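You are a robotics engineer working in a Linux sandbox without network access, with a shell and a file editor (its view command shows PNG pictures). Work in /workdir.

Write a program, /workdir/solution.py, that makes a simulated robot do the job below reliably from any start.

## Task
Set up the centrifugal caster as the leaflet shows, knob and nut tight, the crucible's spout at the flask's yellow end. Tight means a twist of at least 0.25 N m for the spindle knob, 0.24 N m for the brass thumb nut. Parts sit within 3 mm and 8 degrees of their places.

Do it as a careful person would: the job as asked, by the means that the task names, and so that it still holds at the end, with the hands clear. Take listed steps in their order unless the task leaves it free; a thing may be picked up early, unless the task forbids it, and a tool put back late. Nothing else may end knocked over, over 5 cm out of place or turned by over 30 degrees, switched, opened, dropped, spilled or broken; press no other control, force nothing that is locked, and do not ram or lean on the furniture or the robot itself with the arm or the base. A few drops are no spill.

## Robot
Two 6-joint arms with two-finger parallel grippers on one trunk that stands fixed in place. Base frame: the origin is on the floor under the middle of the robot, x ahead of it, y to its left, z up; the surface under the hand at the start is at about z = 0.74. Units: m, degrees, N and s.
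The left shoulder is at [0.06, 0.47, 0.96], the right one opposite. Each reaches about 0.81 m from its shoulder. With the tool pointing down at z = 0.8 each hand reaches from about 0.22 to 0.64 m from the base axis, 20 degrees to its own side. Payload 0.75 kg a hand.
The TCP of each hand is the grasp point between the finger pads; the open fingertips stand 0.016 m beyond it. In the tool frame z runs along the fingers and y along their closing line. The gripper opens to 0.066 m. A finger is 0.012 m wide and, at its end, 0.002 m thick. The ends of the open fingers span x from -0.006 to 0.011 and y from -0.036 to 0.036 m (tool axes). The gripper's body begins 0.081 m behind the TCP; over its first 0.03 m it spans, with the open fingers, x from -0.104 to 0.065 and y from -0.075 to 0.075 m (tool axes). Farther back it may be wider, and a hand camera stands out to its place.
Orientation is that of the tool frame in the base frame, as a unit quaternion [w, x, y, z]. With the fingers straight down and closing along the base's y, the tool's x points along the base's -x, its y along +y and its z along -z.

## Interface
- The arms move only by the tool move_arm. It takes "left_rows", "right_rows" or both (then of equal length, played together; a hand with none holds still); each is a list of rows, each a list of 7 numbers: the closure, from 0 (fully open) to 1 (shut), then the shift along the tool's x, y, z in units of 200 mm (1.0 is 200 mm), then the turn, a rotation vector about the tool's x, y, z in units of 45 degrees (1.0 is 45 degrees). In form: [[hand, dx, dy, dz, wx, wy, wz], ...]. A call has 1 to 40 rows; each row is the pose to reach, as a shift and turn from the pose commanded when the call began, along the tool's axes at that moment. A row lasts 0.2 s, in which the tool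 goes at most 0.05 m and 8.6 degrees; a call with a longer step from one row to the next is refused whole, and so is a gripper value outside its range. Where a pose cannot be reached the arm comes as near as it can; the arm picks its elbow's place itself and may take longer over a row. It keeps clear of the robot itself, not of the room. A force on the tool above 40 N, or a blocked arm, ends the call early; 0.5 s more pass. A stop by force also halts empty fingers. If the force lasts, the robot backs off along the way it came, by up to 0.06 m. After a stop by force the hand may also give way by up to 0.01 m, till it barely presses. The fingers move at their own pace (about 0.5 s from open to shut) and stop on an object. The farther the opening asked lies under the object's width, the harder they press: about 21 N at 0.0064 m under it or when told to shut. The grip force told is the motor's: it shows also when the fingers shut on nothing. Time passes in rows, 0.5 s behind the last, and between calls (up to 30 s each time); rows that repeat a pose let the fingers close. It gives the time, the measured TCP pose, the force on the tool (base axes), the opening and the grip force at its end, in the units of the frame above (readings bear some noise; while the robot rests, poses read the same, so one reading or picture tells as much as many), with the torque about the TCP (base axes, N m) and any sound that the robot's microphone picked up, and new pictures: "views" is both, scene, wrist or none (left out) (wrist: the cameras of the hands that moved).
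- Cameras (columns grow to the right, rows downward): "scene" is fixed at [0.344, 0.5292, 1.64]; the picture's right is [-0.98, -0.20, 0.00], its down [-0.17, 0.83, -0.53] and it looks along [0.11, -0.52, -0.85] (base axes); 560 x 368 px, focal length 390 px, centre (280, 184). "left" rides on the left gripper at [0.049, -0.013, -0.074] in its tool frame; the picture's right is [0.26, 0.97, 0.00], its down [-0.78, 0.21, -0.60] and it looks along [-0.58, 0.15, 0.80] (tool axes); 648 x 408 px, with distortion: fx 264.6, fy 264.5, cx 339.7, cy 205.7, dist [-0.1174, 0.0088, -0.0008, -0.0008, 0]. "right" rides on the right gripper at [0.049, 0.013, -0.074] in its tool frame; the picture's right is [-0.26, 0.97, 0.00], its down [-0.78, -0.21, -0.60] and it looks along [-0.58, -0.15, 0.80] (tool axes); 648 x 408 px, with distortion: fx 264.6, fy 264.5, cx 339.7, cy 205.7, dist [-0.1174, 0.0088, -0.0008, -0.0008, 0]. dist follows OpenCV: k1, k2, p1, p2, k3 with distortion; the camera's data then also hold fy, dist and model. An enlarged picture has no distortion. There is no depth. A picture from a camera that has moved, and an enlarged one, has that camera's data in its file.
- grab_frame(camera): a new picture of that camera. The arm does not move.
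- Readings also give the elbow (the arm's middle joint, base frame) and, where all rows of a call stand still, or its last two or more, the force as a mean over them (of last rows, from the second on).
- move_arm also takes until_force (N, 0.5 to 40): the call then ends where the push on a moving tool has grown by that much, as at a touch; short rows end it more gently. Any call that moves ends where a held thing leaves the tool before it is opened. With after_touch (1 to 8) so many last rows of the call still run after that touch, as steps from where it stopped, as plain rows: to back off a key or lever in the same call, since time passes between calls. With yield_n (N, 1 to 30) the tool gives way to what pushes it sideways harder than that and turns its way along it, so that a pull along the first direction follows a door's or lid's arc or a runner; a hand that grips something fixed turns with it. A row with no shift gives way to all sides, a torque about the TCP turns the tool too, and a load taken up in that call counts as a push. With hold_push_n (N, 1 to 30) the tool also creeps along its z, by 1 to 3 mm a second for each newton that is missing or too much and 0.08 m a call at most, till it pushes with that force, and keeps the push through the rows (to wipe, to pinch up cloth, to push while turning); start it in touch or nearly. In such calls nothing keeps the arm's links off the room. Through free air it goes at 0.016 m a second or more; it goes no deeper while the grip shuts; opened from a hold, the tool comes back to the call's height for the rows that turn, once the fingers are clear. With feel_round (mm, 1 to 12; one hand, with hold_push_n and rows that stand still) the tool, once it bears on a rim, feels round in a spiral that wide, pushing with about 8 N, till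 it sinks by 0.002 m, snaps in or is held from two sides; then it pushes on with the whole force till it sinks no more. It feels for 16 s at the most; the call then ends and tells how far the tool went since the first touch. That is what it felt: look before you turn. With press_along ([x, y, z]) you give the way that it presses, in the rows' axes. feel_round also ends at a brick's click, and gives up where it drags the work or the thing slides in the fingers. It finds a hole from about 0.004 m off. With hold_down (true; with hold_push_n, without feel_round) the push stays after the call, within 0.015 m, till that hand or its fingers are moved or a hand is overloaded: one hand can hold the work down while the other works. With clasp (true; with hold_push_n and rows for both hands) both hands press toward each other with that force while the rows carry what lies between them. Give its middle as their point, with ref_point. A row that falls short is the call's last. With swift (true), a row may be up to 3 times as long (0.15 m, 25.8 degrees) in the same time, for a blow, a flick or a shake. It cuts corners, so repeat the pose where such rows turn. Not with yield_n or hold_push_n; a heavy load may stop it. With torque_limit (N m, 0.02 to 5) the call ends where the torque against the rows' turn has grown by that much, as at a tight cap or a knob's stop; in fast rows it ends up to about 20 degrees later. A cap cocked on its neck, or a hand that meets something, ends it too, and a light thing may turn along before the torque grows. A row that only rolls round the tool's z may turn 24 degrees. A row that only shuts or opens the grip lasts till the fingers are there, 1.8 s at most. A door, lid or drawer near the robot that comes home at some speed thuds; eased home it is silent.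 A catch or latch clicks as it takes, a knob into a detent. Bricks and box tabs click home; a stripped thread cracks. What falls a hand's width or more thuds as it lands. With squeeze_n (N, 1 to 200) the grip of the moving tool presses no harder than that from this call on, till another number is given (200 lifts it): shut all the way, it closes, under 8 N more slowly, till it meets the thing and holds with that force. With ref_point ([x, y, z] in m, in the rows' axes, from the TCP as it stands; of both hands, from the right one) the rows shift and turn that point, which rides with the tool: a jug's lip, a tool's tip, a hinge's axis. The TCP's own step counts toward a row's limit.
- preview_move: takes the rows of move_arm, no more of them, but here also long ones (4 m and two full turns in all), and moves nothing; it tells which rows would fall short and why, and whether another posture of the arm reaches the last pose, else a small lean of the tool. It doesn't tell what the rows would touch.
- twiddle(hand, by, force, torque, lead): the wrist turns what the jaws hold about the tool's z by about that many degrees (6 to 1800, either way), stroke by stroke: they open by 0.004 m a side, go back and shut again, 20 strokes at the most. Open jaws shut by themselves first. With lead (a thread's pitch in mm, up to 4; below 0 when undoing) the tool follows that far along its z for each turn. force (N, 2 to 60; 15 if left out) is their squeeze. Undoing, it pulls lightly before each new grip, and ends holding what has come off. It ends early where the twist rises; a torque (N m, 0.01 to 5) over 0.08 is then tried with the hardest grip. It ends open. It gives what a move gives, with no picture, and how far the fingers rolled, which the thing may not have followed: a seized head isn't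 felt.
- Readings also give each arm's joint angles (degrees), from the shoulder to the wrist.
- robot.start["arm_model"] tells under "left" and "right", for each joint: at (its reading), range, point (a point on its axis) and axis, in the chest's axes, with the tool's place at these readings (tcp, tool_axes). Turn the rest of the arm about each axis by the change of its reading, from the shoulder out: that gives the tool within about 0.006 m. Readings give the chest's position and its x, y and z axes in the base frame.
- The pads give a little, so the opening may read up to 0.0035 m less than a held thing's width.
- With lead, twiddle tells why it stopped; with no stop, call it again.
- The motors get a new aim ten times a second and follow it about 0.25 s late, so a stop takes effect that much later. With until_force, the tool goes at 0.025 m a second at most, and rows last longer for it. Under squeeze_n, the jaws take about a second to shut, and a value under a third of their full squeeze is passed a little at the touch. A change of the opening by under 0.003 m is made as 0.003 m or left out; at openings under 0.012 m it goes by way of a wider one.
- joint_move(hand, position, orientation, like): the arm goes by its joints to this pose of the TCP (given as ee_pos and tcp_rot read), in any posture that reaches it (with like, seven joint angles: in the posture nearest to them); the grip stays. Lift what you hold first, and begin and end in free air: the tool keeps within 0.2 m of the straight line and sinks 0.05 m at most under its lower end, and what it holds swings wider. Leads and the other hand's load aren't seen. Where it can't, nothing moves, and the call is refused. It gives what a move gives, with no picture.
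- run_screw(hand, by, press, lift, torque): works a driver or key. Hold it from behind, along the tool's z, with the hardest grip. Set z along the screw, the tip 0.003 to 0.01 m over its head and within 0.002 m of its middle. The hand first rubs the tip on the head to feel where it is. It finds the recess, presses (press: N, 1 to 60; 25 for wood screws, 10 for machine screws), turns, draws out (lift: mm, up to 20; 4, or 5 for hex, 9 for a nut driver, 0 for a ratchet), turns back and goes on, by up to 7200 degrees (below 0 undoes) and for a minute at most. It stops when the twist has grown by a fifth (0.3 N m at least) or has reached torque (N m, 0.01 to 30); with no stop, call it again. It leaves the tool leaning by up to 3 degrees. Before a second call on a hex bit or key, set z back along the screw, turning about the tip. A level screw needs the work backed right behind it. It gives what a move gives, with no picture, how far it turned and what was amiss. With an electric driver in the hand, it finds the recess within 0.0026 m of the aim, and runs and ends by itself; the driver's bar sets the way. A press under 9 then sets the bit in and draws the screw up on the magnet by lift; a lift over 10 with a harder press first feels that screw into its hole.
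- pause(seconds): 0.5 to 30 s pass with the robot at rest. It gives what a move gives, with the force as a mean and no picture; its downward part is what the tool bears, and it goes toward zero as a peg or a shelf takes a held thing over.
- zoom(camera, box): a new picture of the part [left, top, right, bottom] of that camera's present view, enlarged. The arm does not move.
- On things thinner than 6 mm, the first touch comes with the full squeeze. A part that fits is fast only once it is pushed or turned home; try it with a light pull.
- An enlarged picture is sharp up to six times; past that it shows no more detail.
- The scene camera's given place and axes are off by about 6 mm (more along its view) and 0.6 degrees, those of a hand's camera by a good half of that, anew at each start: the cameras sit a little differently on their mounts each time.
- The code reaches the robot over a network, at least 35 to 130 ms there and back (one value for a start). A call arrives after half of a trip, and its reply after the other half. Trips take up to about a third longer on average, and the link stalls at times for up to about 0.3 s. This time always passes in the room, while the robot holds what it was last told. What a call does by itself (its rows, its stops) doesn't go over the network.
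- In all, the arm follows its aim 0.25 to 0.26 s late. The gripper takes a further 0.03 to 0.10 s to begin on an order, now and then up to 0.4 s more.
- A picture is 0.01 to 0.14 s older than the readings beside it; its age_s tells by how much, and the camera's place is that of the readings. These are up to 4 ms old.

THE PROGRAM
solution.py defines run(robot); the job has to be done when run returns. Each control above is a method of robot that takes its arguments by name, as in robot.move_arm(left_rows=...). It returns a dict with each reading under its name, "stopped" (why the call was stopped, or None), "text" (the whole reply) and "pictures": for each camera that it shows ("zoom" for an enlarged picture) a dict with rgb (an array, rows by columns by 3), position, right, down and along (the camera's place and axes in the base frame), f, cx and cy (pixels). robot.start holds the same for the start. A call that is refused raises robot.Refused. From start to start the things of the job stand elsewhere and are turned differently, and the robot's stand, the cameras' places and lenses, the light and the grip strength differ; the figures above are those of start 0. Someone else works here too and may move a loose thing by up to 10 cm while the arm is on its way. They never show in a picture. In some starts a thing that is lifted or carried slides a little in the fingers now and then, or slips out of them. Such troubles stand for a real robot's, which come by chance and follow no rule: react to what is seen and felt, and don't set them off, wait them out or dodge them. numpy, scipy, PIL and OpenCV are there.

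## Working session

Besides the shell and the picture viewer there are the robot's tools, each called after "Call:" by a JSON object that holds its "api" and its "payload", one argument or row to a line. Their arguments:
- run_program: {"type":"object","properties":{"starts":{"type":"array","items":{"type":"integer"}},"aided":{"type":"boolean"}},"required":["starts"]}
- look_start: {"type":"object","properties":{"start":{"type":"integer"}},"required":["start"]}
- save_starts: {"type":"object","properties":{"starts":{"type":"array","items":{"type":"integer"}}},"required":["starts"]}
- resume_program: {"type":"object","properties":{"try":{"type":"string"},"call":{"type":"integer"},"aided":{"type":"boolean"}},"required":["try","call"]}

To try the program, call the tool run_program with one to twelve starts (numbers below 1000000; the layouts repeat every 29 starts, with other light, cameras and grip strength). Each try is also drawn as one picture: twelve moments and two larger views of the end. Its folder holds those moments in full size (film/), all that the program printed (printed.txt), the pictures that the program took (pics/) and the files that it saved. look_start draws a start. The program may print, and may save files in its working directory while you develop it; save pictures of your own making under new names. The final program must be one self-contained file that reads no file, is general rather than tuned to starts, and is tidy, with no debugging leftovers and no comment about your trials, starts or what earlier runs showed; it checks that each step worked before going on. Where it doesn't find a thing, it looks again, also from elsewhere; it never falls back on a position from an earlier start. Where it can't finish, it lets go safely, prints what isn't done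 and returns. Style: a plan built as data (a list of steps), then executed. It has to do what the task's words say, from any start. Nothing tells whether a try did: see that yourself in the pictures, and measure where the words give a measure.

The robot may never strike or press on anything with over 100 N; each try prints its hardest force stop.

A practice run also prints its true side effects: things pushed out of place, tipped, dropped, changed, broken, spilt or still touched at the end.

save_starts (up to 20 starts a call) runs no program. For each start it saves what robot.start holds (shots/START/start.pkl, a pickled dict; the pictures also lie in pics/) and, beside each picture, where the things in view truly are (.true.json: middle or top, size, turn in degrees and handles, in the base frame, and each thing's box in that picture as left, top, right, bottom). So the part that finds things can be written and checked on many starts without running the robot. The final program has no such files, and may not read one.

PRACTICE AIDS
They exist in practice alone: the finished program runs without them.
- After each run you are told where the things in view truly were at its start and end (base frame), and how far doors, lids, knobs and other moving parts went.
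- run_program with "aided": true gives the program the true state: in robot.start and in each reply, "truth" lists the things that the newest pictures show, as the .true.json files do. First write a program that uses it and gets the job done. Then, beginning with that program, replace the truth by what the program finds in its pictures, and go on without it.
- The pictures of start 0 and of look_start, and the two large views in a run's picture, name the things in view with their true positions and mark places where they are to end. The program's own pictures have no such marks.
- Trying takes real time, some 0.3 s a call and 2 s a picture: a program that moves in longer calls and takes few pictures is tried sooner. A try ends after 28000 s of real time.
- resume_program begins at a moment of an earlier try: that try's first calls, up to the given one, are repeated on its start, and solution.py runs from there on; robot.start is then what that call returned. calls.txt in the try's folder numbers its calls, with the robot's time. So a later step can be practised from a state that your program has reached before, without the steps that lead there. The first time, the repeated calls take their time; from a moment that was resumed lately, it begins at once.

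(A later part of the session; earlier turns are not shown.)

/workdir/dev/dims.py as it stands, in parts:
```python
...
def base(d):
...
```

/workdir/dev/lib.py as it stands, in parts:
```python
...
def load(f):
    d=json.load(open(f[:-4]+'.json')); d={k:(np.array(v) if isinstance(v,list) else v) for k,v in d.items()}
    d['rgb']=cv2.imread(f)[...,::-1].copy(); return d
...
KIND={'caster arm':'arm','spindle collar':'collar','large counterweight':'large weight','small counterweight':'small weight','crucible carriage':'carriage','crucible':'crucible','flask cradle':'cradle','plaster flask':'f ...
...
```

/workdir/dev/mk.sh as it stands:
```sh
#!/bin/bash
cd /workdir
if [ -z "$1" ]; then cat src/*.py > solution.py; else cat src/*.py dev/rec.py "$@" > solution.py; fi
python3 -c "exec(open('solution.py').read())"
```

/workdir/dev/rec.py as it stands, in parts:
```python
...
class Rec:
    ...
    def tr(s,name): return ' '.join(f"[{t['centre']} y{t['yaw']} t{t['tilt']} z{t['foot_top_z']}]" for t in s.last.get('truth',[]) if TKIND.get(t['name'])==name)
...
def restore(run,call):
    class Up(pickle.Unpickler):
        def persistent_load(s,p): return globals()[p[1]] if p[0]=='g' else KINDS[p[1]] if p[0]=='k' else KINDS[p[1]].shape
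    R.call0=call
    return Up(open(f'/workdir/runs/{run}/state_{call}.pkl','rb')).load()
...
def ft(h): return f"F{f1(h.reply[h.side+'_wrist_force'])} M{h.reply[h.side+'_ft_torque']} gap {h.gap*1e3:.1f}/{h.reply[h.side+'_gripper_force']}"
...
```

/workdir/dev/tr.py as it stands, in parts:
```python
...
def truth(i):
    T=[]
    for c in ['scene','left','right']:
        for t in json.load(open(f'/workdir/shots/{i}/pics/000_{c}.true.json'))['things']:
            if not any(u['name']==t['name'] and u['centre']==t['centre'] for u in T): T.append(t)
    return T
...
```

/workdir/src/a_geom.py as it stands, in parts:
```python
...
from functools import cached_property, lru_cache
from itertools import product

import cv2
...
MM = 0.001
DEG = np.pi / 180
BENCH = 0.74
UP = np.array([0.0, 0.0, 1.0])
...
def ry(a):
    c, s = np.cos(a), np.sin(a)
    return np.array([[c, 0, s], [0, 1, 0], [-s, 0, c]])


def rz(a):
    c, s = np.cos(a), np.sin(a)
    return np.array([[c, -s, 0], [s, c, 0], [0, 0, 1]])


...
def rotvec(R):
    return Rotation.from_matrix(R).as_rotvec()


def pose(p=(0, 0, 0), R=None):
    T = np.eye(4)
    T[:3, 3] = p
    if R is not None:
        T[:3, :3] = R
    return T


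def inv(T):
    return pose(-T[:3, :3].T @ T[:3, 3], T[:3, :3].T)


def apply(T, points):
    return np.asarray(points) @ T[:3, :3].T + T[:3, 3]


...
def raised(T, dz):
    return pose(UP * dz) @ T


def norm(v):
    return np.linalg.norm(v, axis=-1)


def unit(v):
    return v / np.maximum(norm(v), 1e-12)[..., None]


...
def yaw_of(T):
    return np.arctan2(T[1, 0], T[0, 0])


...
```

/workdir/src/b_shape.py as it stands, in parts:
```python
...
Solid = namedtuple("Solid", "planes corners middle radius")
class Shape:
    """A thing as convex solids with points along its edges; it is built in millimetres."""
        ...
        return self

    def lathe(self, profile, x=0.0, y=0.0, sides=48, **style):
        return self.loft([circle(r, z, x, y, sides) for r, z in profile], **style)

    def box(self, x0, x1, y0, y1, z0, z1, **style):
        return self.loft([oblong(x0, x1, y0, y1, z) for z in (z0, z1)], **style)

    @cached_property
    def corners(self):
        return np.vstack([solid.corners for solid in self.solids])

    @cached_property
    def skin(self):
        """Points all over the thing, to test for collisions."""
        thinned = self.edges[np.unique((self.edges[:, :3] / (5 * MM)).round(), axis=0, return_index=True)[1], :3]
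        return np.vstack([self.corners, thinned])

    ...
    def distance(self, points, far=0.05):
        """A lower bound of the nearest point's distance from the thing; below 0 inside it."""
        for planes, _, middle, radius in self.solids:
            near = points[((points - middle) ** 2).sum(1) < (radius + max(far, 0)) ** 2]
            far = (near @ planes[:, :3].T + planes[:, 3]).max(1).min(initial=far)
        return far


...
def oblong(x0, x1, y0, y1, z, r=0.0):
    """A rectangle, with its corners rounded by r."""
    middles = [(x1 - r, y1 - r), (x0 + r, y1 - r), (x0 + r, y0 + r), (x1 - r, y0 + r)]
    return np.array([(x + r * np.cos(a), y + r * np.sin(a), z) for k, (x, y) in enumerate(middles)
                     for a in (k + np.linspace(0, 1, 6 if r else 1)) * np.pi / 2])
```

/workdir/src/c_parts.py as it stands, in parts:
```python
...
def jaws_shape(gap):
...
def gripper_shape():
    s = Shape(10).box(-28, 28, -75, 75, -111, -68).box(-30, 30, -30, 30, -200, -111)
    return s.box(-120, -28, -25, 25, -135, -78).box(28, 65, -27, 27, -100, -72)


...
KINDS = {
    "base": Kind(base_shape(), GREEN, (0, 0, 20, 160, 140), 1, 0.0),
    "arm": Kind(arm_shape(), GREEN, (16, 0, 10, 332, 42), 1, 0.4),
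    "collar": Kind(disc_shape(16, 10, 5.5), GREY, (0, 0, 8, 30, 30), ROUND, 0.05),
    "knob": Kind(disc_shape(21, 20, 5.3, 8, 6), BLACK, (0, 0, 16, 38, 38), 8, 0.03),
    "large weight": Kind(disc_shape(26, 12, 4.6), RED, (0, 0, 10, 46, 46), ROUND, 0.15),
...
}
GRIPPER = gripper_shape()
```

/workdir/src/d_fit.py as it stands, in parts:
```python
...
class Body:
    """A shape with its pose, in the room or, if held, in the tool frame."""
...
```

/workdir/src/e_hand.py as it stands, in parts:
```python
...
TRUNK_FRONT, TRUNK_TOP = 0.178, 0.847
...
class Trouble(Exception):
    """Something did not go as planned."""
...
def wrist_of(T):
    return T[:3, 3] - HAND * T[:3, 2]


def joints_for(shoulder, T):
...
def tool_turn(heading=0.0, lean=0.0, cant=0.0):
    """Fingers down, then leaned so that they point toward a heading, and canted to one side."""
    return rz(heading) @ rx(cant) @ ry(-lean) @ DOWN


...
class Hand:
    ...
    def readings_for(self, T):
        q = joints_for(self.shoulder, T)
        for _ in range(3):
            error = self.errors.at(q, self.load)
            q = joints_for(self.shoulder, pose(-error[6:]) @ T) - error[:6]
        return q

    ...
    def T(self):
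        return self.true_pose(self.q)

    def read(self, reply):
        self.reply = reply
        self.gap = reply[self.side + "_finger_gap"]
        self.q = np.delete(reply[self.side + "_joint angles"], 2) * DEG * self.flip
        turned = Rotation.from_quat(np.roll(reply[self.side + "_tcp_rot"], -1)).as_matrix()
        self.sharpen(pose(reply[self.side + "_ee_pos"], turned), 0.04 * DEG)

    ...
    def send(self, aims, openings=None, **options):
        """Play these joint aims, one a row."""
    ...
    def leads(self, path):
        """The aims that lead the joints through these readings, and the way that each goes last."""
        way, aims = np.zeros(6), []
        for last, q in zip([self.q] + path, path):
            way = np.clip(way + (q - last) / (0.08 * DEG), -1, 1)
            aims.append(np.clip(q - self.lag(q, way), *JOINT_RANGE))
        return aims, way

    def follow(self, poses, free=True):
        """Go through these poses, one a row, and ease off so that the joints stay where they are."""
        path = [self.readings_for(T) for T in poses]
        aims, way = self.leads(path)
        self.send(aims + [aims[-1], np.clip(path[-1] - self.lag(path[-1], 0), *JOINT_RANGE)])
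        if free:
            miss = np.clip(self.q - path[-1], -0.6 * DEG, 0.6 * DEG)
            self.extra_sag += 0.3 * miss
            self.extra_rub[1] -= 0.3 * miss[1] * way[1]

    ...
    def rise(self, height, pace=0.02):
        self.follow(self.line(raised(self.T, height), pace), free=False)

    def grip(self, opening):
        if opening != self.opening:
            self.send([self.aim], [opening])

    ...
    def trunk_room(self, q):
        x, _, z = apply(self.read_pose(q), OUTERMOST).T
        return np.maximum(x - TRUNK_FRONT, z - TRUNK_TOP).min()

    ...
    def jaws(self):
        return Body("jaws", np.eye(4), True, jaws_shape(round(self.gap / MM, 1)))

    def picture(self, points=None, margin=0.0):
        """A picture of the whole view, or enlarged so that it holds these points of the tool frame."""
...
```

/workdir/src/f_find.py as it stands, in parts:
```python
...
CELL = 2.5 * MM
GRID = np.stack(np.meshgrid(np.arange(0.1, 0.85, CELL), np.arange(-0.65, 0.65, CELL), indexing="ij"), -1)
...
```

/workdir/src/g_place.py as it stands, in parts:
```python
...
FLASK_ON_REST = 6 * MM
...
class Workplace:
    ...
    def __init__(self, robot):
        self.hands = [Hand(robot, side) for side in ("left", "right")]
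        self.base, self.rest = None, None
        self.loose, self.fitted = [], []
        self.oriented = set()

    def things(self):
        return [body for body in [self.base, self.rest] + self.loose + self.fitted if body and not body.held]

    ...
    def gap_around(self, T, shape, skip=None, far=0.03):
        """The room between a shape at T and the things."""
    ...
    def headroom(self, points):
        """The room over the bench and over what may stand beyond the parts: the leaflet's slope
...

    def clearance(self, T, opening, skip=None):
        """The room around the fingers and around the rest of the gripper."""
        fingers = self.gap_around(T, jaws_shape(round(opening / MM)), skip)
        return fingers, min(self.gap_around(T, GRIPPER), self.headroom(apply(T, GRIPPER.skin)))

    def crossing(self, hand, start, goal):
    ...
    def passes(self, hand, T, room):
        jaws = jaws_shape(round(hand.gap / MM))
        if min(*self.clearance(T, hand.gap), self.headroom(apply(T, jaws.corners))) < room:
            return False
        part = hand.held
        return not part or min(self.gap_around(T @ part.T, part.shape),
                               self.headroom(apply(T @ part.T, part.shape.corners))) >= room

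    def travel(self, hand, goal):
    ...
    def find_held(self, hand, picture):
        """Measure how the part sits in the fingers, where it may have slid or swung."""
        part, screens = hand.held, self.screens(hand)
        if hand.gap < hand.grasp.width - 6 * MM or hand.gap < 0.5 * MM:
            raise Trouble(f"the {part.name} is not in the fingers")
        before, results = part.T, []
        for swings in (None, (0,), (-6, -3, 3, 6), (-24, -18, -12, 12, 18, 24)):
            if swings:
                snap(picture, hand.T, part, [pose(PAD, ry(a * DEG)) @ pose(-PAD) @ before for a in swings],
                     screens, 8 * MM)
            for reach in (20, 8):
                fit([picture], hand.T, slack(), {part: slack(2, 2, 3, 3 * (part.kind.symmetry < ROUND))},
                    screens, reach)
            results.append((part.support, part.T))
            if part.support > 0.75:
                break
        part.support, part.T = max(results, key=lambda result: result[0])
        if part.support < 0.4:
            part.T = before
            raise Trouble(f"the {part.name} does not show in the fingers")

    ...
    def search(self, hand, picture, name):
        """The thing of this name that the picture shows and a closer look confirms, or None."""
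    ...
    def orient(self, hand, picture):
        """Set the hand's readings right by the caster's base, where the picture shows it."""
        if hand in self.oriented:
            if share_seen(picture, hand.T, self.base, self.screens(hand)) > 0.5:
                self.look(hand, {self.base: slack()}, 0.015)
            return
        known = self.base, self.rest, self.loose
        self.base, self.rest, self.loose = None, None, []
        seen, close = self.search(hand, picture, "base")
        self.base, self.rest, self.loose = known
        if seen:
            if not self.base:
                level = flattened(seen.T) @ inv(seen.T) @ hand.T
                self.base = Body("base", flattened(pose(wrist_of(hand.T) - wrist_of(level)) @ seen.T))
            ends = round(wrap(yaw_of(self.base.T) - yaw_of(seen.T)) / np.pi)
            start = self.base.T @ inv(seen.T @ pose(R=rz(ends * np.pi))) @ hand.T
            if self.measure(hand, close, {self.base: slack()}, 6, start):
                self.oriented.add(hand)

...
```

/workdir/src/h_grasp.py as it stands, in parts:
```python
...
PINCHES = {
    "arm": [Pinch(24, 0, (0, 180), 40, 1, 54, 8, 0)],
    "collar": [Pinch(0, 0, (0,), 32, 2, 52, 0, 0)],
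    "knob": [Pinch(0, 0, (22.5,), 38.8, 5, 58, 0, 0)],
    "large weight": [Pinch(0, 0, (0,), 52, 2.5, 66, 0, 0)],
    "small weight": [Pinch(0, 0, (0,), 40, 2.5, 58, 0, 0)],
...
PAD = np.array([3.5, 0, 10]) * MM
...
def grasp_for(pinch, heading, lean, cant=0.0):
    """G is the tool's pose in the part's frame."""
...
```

```bash
cd /workdir && ls runs/017_start4/state* | tail -3; tail -n 8 runs/017_start4/calls.txt; cat > dev/e10.py <<'EOF'
def main(R):
    P=restore('017_start4',257); h=P.hands[0]; part=[b for b in P.loose if b.name=='knob'][0]
    A=pose(P.base.T[:3,3]+UP*0.084, rz(-90*DEG))
    G=h.grasp.G; z=0.3
    def at(a,z): return A@pose(UP*z*MM,rz(a*DEG))@G
    G=inv(A)@pose(A[:3,3])@grasp_for(PINCHES['knob'][0],yaw_of(A@G)+np.pi,24*DEG).G
    a0=-45
    for k in range(3):
        h.follow([at(a,z) for a in np.linspace(a0,36,int(abs(45-a0)/7.5)+1)],free=False)
        h.grip(0.0)
        if k==0:
            aims,way=h.leads([h.readings_for(at(a,z)) for a in np.linspace(36,-24,12)[1:]]); h.send(aims)
        for a in (np.arange(-29,-55,-5) if k==0 else np.arange(33,-40,-3)):
            aims,way=h.leads([h.readings_for(at(a+1,z)),h.readings_for(at(a,z))])
            h.send([aims[-1]]*3); M=np.array(h.reply['left_ft_torque']); F=np.array(h.reply['left_wrist_force']); s=ft(h)
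            h.picture(PAD[None],0.03)
            print('A',a,'tool',round(a+rotvec(h.T[:3,:3]@at(a,z)[:3,:3].T)[2]/DEG,1),'Maxis %.2f Mroll %.2f'%((M+np.cross(h.T[:3,3]-A[:3,3],F))[2],M@h.T[:3,2]),s,R.tr('knob')[22:30])
        h.grip(0.056); a0=a
        if k==1: break
    h.grip(0.056); h.rise(0.06)
EOF
dev/mk.sh dev/e10.py
```

```text
runs/017_start4/state_257.pkl
runs/017_start4/state_262.pkl
runs/017_start4/state_267.pkl
262 497.1 s move_arm
263 500.8 s move_arm
264 500.9 s zoom
265 502.5 s move_arm
266 504.7 s move_arm
267 504.8 s grab_frame
268 506.1 s move_arm
269 507.9 s move_arm
```

Call:
{"api": "resume_program", "payload": {
  "try": "017_start4",
  "call": 257,
  "aided": true
}}

```text
start 4: the program ran to its end; ended at 547 s after 70 calls; force stops 0; side effects: none; picture: runs/018_start4/film.png
truly, at the start (base frame, m): caster arm middle [0.244, -0.024, 0.773], turned -98.0 degrees; spindle collar middle [0.446, 0.256, 0.745], turned -66.0 degrees; large counterweight middle [0.471, 0.171, 0.746], turned -82.0 degrees; large counterweight middle [0.347, 0.107, 0.746], turned 145.0 degrees; small counterweight middle [0.37, 0.271, 0.746], turned -114.0 degrees; crucible carriage middle [0.414, -0.223, 0.748], turned 111.0 degrees; crucible middle [0.307, -0.272, 0.758], turned -110.0 degrees; flask cradle middle [0.292, -0.368, 0.752], turned -126.0 degrees; plaster flask middle [0.523, -0.23, 0.771], turned -119.0 degrees; spindle knob middle [0.487, 0.329, 0.75], turned 119.0 degrees; brass thumb nut middle [0.232, 0.291, 0.747], turned -29.0 degrees; flask rest middle [0.524, -0.229, 0.746], turned -119.0 degrees; leaflet middle [0.671, 0.051, 0.873], turned -94.0 degrees; pink wax ring middle [0.35, -0.465, 0.765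], turned 0.0 degrees; pink wax ring middle [0.3, -0.465, 0.765], turned 0.0 degrees; pink wax ring middle [0.4, -0.465, 0.765], turned 0.0 degrees
truly, at the end (base frame, m): caster arm middle [0.455, -0.011, 0.835], turned -90.0 degrees; spindle collar middle [0.456, 0.005, 0.819], turned -157.0 degrees; large counterweight middle [0.471, 0.171, 0.746], turned -82.0 degrees; large counterweight middle [0.347, 0.107, 0.746], turned 145.0 degrees; small counterweight middle [0.37, 0.271, 0.746], turned -114.0 degrees; crucible carriage middle [0.414, -0.223, 0.748], turned 111.0 degrees; crucible middle [0.307, -0.272, 0.758], turned -110.0 degrees; flask cradle middle [0.292, -0.368, 0.752], turned -126.0 degrees; plaster flask middle [0.523, -0.23, 0.771], turned -119.0 degrees; spindle knob middle [0.455, 0.005, 0.834], turned -45.0 degrees; leaflet middle [0.671, 0.051, 0.873], turned -94.0 degrees; flask rest middle [0.524, -0.229, 0.746], turned -119.0 degrees; pink wax ring middle [0.3, -0.465, 0.765], turned 0.0 degrees; pink wax ring middle [0.35, -0.465, 0.765], turned 0.0 degrees; green wax ring middle [0.3, -0.515, 0.764], turned 0.0 degrees; blue wax ring middle [0.35, -0.515, 0.764], turned 0.0 degrees
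```

```bash
cd /workdir && cut -c1-170 runs/018_start4/log.txt
```

```text
  258 l follow 13 to (464.2 2.4 846.5) miss (0.3 1.3 -1.6)(0.2 0.2 0.0) F(1.6 -2.6 -0.1) M[0.13, 0.07, 0.03] gap 56.2/0.0
  259 l grip 0 F(-2.3 2.4 -0.2) M[-0.27, -0.03, -0.13] gap 40.3/32.9
A -29 tool -29.5 Maxis 0.09 Mroll 0.13 F(-11.9 9.4 0.8) M[-0.15, -0.5, 0.09] gap 40.3/33.3  y15.0 t
A -34 tool -34.5 Maxis 0.13 Mroll 0.11 F(-11.5 8.5 -0.2) M[-0.17, -0.55, 0.13] gap 40.3/33.0  y10.0 t
A -39 tool -39.4 Maxis 0.06 Mroll 0.17 F(-12.1 10.0 -0.3) M[-0.24, -0.52, 0.07] gap 40.3/32.9  y5.0 t0
A -44 tool -44.6 Maxis 0.10 Mroll 0.12 F(-14.1 12.1 -0.7) M[-0.36, -0.43, 0.11] gap 40.2/32.5  y0.0 t0
A -49 tool -49.2 Maxis 0.09 Mroll 0.02 F(-13.1 10.7 0.4) M[-0.06, -0.27, 0.1] gap 40.2/32.3  y-5.0 t
A -54 tool -53.5 Maxis 0.18 Mroll 0.11 F(1.5 -6.2 4.7) M[-0.38, -0.5, 0.17] gap 40.2/32.4  y-9.0 t
  273 l grip 56 F(4.7 -4.8 5.2) M[-0.14, -0.12, 0.0] gap 56.5/0.5
  274 l follow 14 to (464.2 2.4 846.5) miss (0.2 1.4 -1.3)(0.1 0.2 0.2) F(3.9 -1.9 -0.8) M[0.11, 0.1, 0.06] gap 56.2/0.0
  275 l grip 0 F(2.7 -4.1 -0.6) M[-0.05, 0.18, -0.03] gap 40.3/33.2
A 33 tool 33.4 Maxis 0.12 Mroll -0.06 F(8.5 -11.8 -1.1) M[0.2, 0.09, 0.12] gap 40.2/32.8  y-13.0 
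A 30 tool 30.4 Maxis 0.15 Mroll -0.10 F(7.6 -9.5 -1.0) M[0.15, 0.03, 0.15] gap 40.2/33.1  y-16.0 
A 27 tool 27.7 Maxis 0.19 Mroll -0.13 F(6.0 -9.6 -0.2) M[0.16, 0.02, 0.19] gap 40.2/33.2  y-19.0 
A 24 tool 24.6 Maxis 0.21 Mroll -0.14 F(7.3 -8.7 -0.9) M[0.2, 0.02, 0.21] gap 40.2/33.4  y-22.0 
A 21 tool 21.6 Maxis 0.21 Mroll -0.14 F(5.7 -8.7 0.7) M[0.2, 0.0, 0.21] gap 40.2/33.0  y-25.0 
A 18 tool 18.6 Maxis 0.23 Mroll -0.14 F(6.5 -8.5 -1.9) M[0.22, -0.04, 0.23] gap 40.2/32.8  y-28.0 
A 15 tool 15.8 Maxis 0.34 Mroll -0.20 F(5.7 -8.1 -3.4) M[0.35, -0.07, 0.34] gap 40.2/32.7  y-30.0 
A 12 tool 13.2 Maxis 0.40 Mroll -0.27 F(4.3 -7.0 -1.6) M[0.35, -0.05, 0.4] gap 40.3/32.8  y-33.0 
A 9 tool 10.5 Maxis 0.62 Mroll -0.42 F(-10.6 9.5 -0.3) M[-0.01, -0.43, 0.62] gap 40.3/32.4  y-36.0 
A 6 tool 7.8 Maxis 0.62 Mroll -0.49 F(-8.3 6.6 -0.2) M[0.01, -0.22, 0.62] gap 40.2/32.8  y-38.0 
A 3 tool 5.2 Maxis 0.71 Mroll -0.55 F(-7.9 7.2 -0.5) M[0.06, -0.24, 0.71] gap 40.3/33.1  y-40.0 
A 0 tool 1.9 Maxis 0.54 Mroll -0.47 F(-9.4 7.1 1.4) M[-0.07, -0.11, 0.55] gap 40.6/33.2  y-41.0 
A -3 tool -1.2 Maxis 0.50 Mroll -0.48 F(-4.9 4.7 3.5) M[0.1, 0.07, 0.51] gap 40.8/33.0  y-41.0 
A -6 tool -4.6 Maxis 0.41 Mroll -0.38 F(-6.4 5.6 2.8) M[0.07, 0.02, 0.42] gap 40.9/33.5  y-41.0 
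A -9 tool -7.9 Maxis 0.35 Mroll -0.30 F(-2.8 1.1 1.5) M[0.2, -0.01, 0.35] gap 40.8/32.8  y-41.0 
A -12 tool -11.6 Maxis 0.23 Mroll -0.08 F(-7.8 7.1 1.2) M[0.03, -0.33, 0.24] gap 40.6/32.3  y-41.0 
A -15 tool -14.6 Maxis 0.24 Mroll -0.10 F(-8.9 6.8 2.1) M[0.04, -0.31, 0.25] gap 40.2/32.6  y-41.0 
A -18 tool -17.5 Maxis 0.31 Mroll -0.17 F(-9.2 5.8 -0.5) M[-0.02, -0.32, 0.33] gap 39.7/30.9  y-41.0 
A -21 tool -19.7 Maxis 0.53 Mroll -0.41 F(-10.4 6.7 0.3) M[0.05, -0.2, 0.54] gap 39.6/30.6  y-41.0 
A -24 tool -21.8 Maxis 0.81 Mroll -0.57 F(-9.8 5.6 0.3) M[0.01, -0.42, 0.82] gap 39.7/31.2  y-42.0 
A -27 tool -24.5 Maxis 0.77 Mroll -0.65 F(-9.4 5.9 -1.1) M[0.04, -0.18, 0.79] gap 39.8/31.2  y-43.0 
A -30 tool -27.3 Maxis 0.98 Mroll -0.78 F(-7.8 3.2 0.2) M[-0.18, -0.28, 1.0] gap 39.8/32.3  y-44.0 
A -33 tool -30.9 Maxis 0.74 Mroll -0.61 F(-8.3 4.3 0.5) M[-0.01, -0.21, 0.77] gap 40.2/32.5  y-45.0 
A -36 tool -34.0 Maxis 0.69 Mroll -0.58 F(-6.8 1.3 -0.5) M[-0.05, -0.17, 0.72] gap 40.4/33.2  y-45.0 
A -39 tool -37.5 Maxis 0.73 Mroll -0.54 F(-9.8 3.1 -0.7) M[-0.2, -0.39, 0.79] gap 40.6/32.5  y-45.0 
  326 l grip 56 F(-9.9 8.1 0.1) M[-0.15, -0.02, 0.06] gap 55.4/0.1
  327 l follow 4 to (465.4 2.1 905.8) miss (-0.1 0.3 2.0)(0.0 -0.2 0.1) F(-5.4 4.6 -2.3) M[-0.04, -0.03, 0.02] gap 55.4/0.1
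```

```bash
cd /workdir && cat > src/h_grasp.py <<'EOF'
# ------------------------------------------------------------------ choosing grasps

# Where the fingers take a part, in its own frame (mm, degrees): the place, the headings that they may
# lean toward, the part's width there, the height of the lowest fingertip, the opening to come with,
# how far they may cant, and a cost.
Pinch = namedtuple("Pinch", "x y headings width tip opening cant cost")
PINCHES = {
    "arm": [Pinch(24, 0, (0, 180), 40, 1, 54, 8, 0)],
    "collar": [Pinch(0, 0, (0,), 32, 1.5, 52, 0, 0)],
    "knob": [Pinch(0, 0, (22.5,), 41, 5, 58, 0, 0)],
    "large weight": [Pinch(0, 0, (0,), 52, 1.5, 66, 0, 0)],
    "small weight": [Pinch(0, 0, (0,), 40, 1.5, 58, 0, 0)],
    "nut": [Pinch(0, 0, (15,), 30.5, 3, 48, 0, 0)],
    "carriage": [Pinch(0, 0, (0,), 49.6, 2, 66, 8, 0), Pinch(29.6, 0, (90, -90), 4.3, 9, 20, 0, 1.5)],
    "cradle": [Pinch(0, 0, (0,), 56, 5, 66, 8, 0), Pinch(0, 14, (90, -90), 40, 2, 50, 0, 0.5)],
    "crucible": [Pinch(2, 0, (0, 180), 38, 14, 56, 8, 0), Pinch(0, 0, (52, 128, -52, -128), 55.7, 16, 66, 0, 1)],
    "flask": [Pinch(0, 0, (0, 180), 50, 15, 66, 8, 0)],
}
PAD = np.array([3.5, 0, 10]) * MM
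LEANS = np.arange(-24, 49, 4) * DEG
Grasp = namedtuple("Grasp", "G width opening cost slant")
Move = namedtuple("Move", "cost hand grasp goal")


def grasp_for(pinch, heading, lean, cant=0.0):
    """G is the tool's pose in the part's frame."""
    R = tool_turn(heading, lean, cant)
    tips = oblong(-1.3, 8.7, -pinch.opening / 2, pinch.opening / 2, 15) @ R.T
    G = pose(np.r_[(pinch.x, pinch.y) - (R @ PAD)[:2] / MM, pinch.tip - tips[:, 2].min()] * MM, R)
    cost = pinch.cost + ((lean / DEG - 10) / 30) ** 2 + (cant / DEG / 6) ** 2
    return Grasp(G, pinch.width * MM, pinch.opening * MM, cost, 0.0)


@lru_cache(None)
def grasps(name):
    shape = KINDS[name].shape
    every = [grasp_for(pinch, heading * DEG, lean, cant * DEG) for pinch in PINCHES[name]
             for heading, lean, cant in product(pinch.headings, LEANS, range(-pinch.cant, pinch.cant + 1, 4))]
    return [grasp for grasp in every if GRIPPER.distance(apply(inv(grasp.G), shape.skin)) > 4 * MM
            and shape.distance(apply(grasp.G, GRIPPER.skin)) > 4 * MM]


def release_opening(grasp):
    return min(grasp.opening, grasp.width + 0.01)


def backed(T, grasp, height):
    """The tool's pose at this height on its way to a part at T: straight down, or slanting under the arm."""
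    tool = T @ grasp.G
    return pose(height * (UP + grasp.slant * unit(tool[:3, 0] * (1, 1, 0)))) @ tool


def strain_at(hand, grasp, T, lift):
    strain = hand.strain(T @ grasp.G)
    return strain if strain == np.inf else max(strain, hand.strain(raised(T @ grasp.G, lift)))


def stances(hand, part, grasp, T, lift):
    """The poses like T in which the hand reaches the part with this grasp, by their cost."""
    count = min(part.kind.symmetry, 24)
    alike = [T @ pose(R=rz(2 * np.pi * k / count)) for k in range(count)]
    costs = [(strain_at(hand, grasp, A, lift), A) for A in alike]
    return sorted((stance for stance in costs if stance[0] < np.inf), key=itemgetter(0))


def crowding(place, hand, part, grasp, T, taking):
    """The cost of tight room on the way to a part at T; infinite where something is in the way."""
    fingers, body = 1.0, 1.0
    for height in (0.001 if taking else 0.004, 0.02, 0.04, 0.06):
        tool = backed(T, grasp, height)
        fingers, body = np.minimum((fingers, body), place.clearance(
            hand, tool, grasp.opening if taking else release_opening(grasp), part))
        if taking and height > 0.01 and T[2, 3] < BENCH + 0.03:
            fingers = min(fingers, place.gap_around(tool @ inv(grasp.G), part.shape, part) + 2 * MM)
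        if fingers < 0.5 * MM or body < 3 * MM:
            return np.inf
    return (max(0, 0.016 - body) / 0.008) ** 2 + (max(0, 0.005 - fingers) / 0.004) ** 2 + grasp.slant


def roomiest(place, hand, part, grasp, options, taking):
    """Of these stances the cheapest: its cost, the part's pose and the grasp."""
    best = np.inf, None, grasp
    for (cost, T), slant in product(options, (0, 0.6, 1.4) if taking and place.rotor else (0,)):
        if cost + slant < best[0]:
            slanted = grasp._replace(slant=slant)
            best = min(best, (cost + crowding(place, hand, part, slanted, T, taking), T, slanted), key=itemgetter(0))
    return best


def moves(place, part, start, goal, lift=0.04):
    """The ways to take a part from `start` to `goal` in one grasp, cheapest first. Either may be None."""
    queue = []
    for hand, grasp in product(place.hands, grasps(part.name)):
        ends = [(0, None)] if goal is None else stances(hand, part, grasp, goal, lift)
        begins = ends and ([(0, None)] if start is None else stances(hand, part, grasp, start, 0.04))
        if begins:
            heappush(queue, (grasp.cost + 0.5 * begins[0][0] + ends[0][0], len(queue), hand, grasp, begins, ends))
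    while queue:
        cost, number, hand, grasp, begins, ends = heappop(queue)
        if begins is None:
            yield Move(cost, hand, grasp, ends)
            continue
        putting, end, _ = (0, None, None) if goal is None else roomiest(place, hand, part, grasp, ends, False)
        cost = grasp.cost + putting
        if start is not None and cost < np.inf:
            taking, begin, grasp = roomiest(place, hand, part, grasp, begins, True)
            cost += 0.5 * taking
            if cost < np.inf:
                grasp = grasp._replace(G=inv(start) @ begin @ grasp.G)
                end = None if goal is None else end @ inv(begin) @ start
        if cost < np.inf:
            heappush(queue, (cost, number, hand, grasp, None, end))


def free_poses(place, part):
    """Poses on the open bench, clear of the things and of the arm's place, each with a cost."""
    taken = np.ones(GRID.shape[:2], np.uint8)
    for thing in [thing for thing in place.things() if thing is not part] + [Body("arm", place.base.T)]:
        cells = (apply(thing.T, thing.shape.corners)[:, 1::-1] - GRID[0, 0, ::-1]) / CELL
        cv2.fillConvexPoly(taken, cv2.convexHull(cells.astype(np.int32)), 0)
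    room = cv2.distanceTransform(taken, cv2.DIST_L2, 5) * CELL
    x, y = place.base.T[:2, 3]
    room[(GRID[..., 0] < 0.22) | (GRID[..., 0] > x + 0.07) | (abs(GRID[..., 1] - y) > 0.36)] = 0
    yaws = np.arange(0, 2 * np.pi / part.kind.symmetry - 0.01, np.pi / (12 if part.name == "arm" else 6))
    poses = []
    for spot, yaw in product(GRID[::8, ::10][room[::8, ::10] > 0.03], yaws):
        T = pose((*spot, BENCH), rz(yaw))
        cells = ((apply(T, part.shape.skin)[:, :2] - GRID[0, 0]) / CELL).astype(int)
        least = room[tuple(np.clip(cells, 0, np.array(room.shape) - 1).T)].min()
        if least > 8 * MM:
            poses.append(((max(0, 0.04 - least) / 0.02) ** 2 + 2 * norm(spot - part.T[:2, 3]), T))
    return poses


def stopover(place, part, then=None):
    """The best move to a free place from which the move `then` can take the part, or None."""
    options = free_poses(place, part)
    if part.name == "flask" and place.rest:
        options = [(cost + 3, T) for cost, T in options]
        options += [(0, raised(place.rest.T @ pose(R=rz(a)), FLASK_ON_REST)) for a in (0, np.pi)]
    firsts = list(islice(moves(place, part, part.T, None), 24))
    best = Move(np.inf, None, None, None)
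    for cost, T in sorted(options, key=itemgetter(0)):
        if then and cost < best.cost:
            stands = stances(then.hand, part, then.grasp, T, 0.04)
            stands = [stance for stance in stands if cost + stance[0] < best.cost]
            cost += roomiest(place, then.hand, part, then.grasp, stands, True)[0]
        for taking, hand, grasp, _ in firsts:
            extra = cost + taking - firsts[0].cost
            if extra < best.cost:
                stands = [stance for stance in stances(hand, part, grasp, T, 0.04) if extra + stance[0] < best.cost]
                putting, end, _ = roomiest(place, hand, part, grasp, stands, False)
                best = min(best, Move(extra + putting - 0.3, hand, grasp, end), key=itemgetter(0))
    return best if best.hand else None


EOF
python3 - <<'EOF'
s=open('src/a_geom.py').read()
s=s.replace("from itertools import product\n","from heapq import heappop, heappush\nfrom itertools import islice, product\nfrom operator import itemgetter\n")
open('src/a_geom.py','w').write(s)
s=open('src/b_shape.py').read()
s=s.replace('''    @cached_property
    def corners(self):''','''    def joined(self, other, T):
        """This shape together with another one at T."""
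        both, R = Shape(), T[:3, :3]
        both.solids = self.solids + [Solid(planes @ inv(T), apply(T, corners), apply(T, middle), radius)
                                     for planes, corners, middle, radius in other.solids]
        both.edges = np.vstack([self.edges, np.c_[
            apply(T, other.edges[:, :3]), (other.edges[:, 3:12].reshape(-1, 3) @ R.T).reshape(-1, 9), other.edges[:, 12]]])
        return both

    @cached_property
    def corners(self):''')
open('src/b_shape.py','w').write(s)
s=open('src/c_parts.py').read()
s=s.replace("332, 42), 1, 0.4)","332, 42), 1, 0.55)")
open('src/c_parts.py','w').write(s)
s=open('src/g_place.py').read()
s=s.replace('''        self.base, self.rest = None, None
        self.loose, self.fitted = [], []
''','''        self.base, self.rotor, self.rest, self.loose = None, None, None, []
''')
s=s.replace("[self.base, self.rest] + self.loose + self.fitted","[self.base, self.rotor, self.rest] + self.loose")
s=s.replace('''    def clearance(self, T, opening, skip=None):
        """The room around the fingers and around the rest of the gripper."""
        fingers = self.gap_around(T, jaws_shape(round(opening / MM)), skip)
        return fingers, min(self.gap_around(T, GRIPPER), self.headroom(apply(T, GRIPPER.skin)))
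''','''    def clearance(self, hand, T, opening, skip=None):
        """The room around the fingers, and around the rest of the gripper and the forearm."""
        fingers = self.gap_around(T, jaws_shape(round(opening / MM)), skip)
        q = joints_for(hand.shoulder, T)
        forearm = self.gap_around(pose(wrist_of(T), rz(q[0]) @ ry(q[1] + q[2] - np.pi / 2)), FOREARM_SHAPE)
        return fingers, min(self.gap_around(T, GRIPPER, skip), forearm, self.headroom(apply(T, GRIPPER.skin)))
''')
s=s.replace('''        if min(*self.clearance(T, hand.gap), self.headroom(apply(T, jaws.corners))) < room:
            return False
        part = hand.held
        return not part or min(self.gap_around(T @ part.T, part.shape),
                               self.headroom(apply(T @ part.T, part.shape.corners))) >= room
''','''        if min(*self.clearance(hand, T, hand.gap), self.headroom(apply(T, jaws.corners))) < room \\
                or hand.trunk_room(hand.readings_for(T)) < 4 * MM:
            return False
        if not hand.held:
            return True
        skin = apply(T @ hand.held.T, hand.held.shape.skin)
        return min(self.gap_around(T @ hand.held.T, hand.held.shape), self.headroom(skin),
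                   np.maximum(skin[:, 0] - TRUNK_FRONT, skin[:, 2] - TRUNK_TOP).min() + 0.01) >= room
''')
s=s.replace('''        known = self.base, self.rest, self.loose
        self.base, self.rest, self.loose = None, None, []
        seen, close = self.search(hand, picture, "base")
        self.base, self.rest, self.loose = known''','''        known = self.base, self.rest, self.loose
        self.base, self.rest, self.loose = None, None, []
        seen, close = self.search(hand, picture, "base")
        self.base, self.rest, self.loose = known''')
s=s.replace("key=lambda result: result[0]","key=itemgetter(0)")
open('src/g_place.py','w').write(s)
s=open('src/c_parts.py').read()
s=s.replace("GRIPPER = gripper_shape()\n","GRIPPER, FOREARM_SHAPE = gripper_shape(), Shape(20).box(-250, 25, -30, 30, -28, 28)\n")
open('src/c_parts.py','w').write(s)
s=open('src/e_hand.py').read()
s=s.replace('''        if free:
            miss =''','''        if free:
            if norm(self.T[:3, 3] - poses[-1][:3, 3]) > 0.015:
                raise Trouble(f"the {self.side} hand was held up")
            miss =''')
open('src/e_hand.py','w').write(s)
EOF
cat > dev/sim.py <<'EOF'
from lib import *
from tr import truth
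OLD=pickle.load(open('/workdir/dev/bases.pkl','rb'))
def base_of(i):
    o=OLD[i][:2,3]; return np.round((o-0.005)/0.05)*0.05+0.005
if __name__=='__main__':
  for i in range(29):
    T=truth(i)+(truth(i+29) if i<11 else []); r=[t['centre'][1] for t in T if 'ring' in t['name']]
    print(i,OLD[i][:2,3].round(3),base_of(i),round(max(r)+0.47,3) if r else None,len([t for t in truth(i) if t['name'] in KIND]))
EOF
cd dev; python3 sim.py
```

```text
0 [0.552 0.065] [0.555 0.055] 0.055 11
1 [ 0.493 -0.109] [ 0.505 -0.095] -0.095 11
2 [0.525 0.011] [0.505 0.005] 0.005 11
3 [0.551 0.025] [0.555 0.005] 0.005 11
4 [0.476 0.021] [0.455 0.005] 0.005 11
5 [0.452 0.018] [0.455 0.005] 0.005 11
6 [0.439 0.077] [0.455 0.055] 0.055 11
7 [0.485 0.122] [0.505 0.105] 0.105 11
8 [0.52 0.05] [0.505 0.055] 0.055 11
9 [ 0.557 -0.001] [0.555 0.005] 0.005 11
10 [0.602 0.028] [0.605 0.005] 0.055 11
11 [0.549 0.016] [0.555 0.005] 0.005 11
12 [0.51  0.056] [0.505 0.055] 0.055 11
13 [0.501 0.035] [0.505 0.055] 0.055 10
14 [ 0.519 -0.05 ] [ 0.505 -0.045] -0.045 11
15 [ 0.492 -0.042] [ 0.505 -0.045] -0.045 11
16 [ 0.45  -0.088] [ 0.455 -0.095] -0.095 11
17 [0.558 0.063] [0.555 0.055] 0.055 11
18 [0.465 0.023] [0.455 0.005] 0.005 11
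19 [ 0.611 -0.025] [ 0.605 -0.045] None 11
20 [0.419 0.071] [0.405 0.055] 0.055 11
21 [0.552 0.159] [0.555 0.155] -0.095 11
22 [ 0.468 -0.038] [ 0.455 -0.045] -0.045 11
23 [ 0.554 -0.054] [ 0.555 -0.045] -0.045 11
24 [ 0.481 -0.077] [ 0.505 -0.095] -0.095 11
25 [0.511 0.051] [0.505 0.055] 0.055 11
26 [0.565 0.06 ] [0.555 0.055] 0.055 11
27 [0.565 0.057] [0.555 0.055] None 11
28 [0.506 0.161] [0.505 0.155] 0.155 11
```

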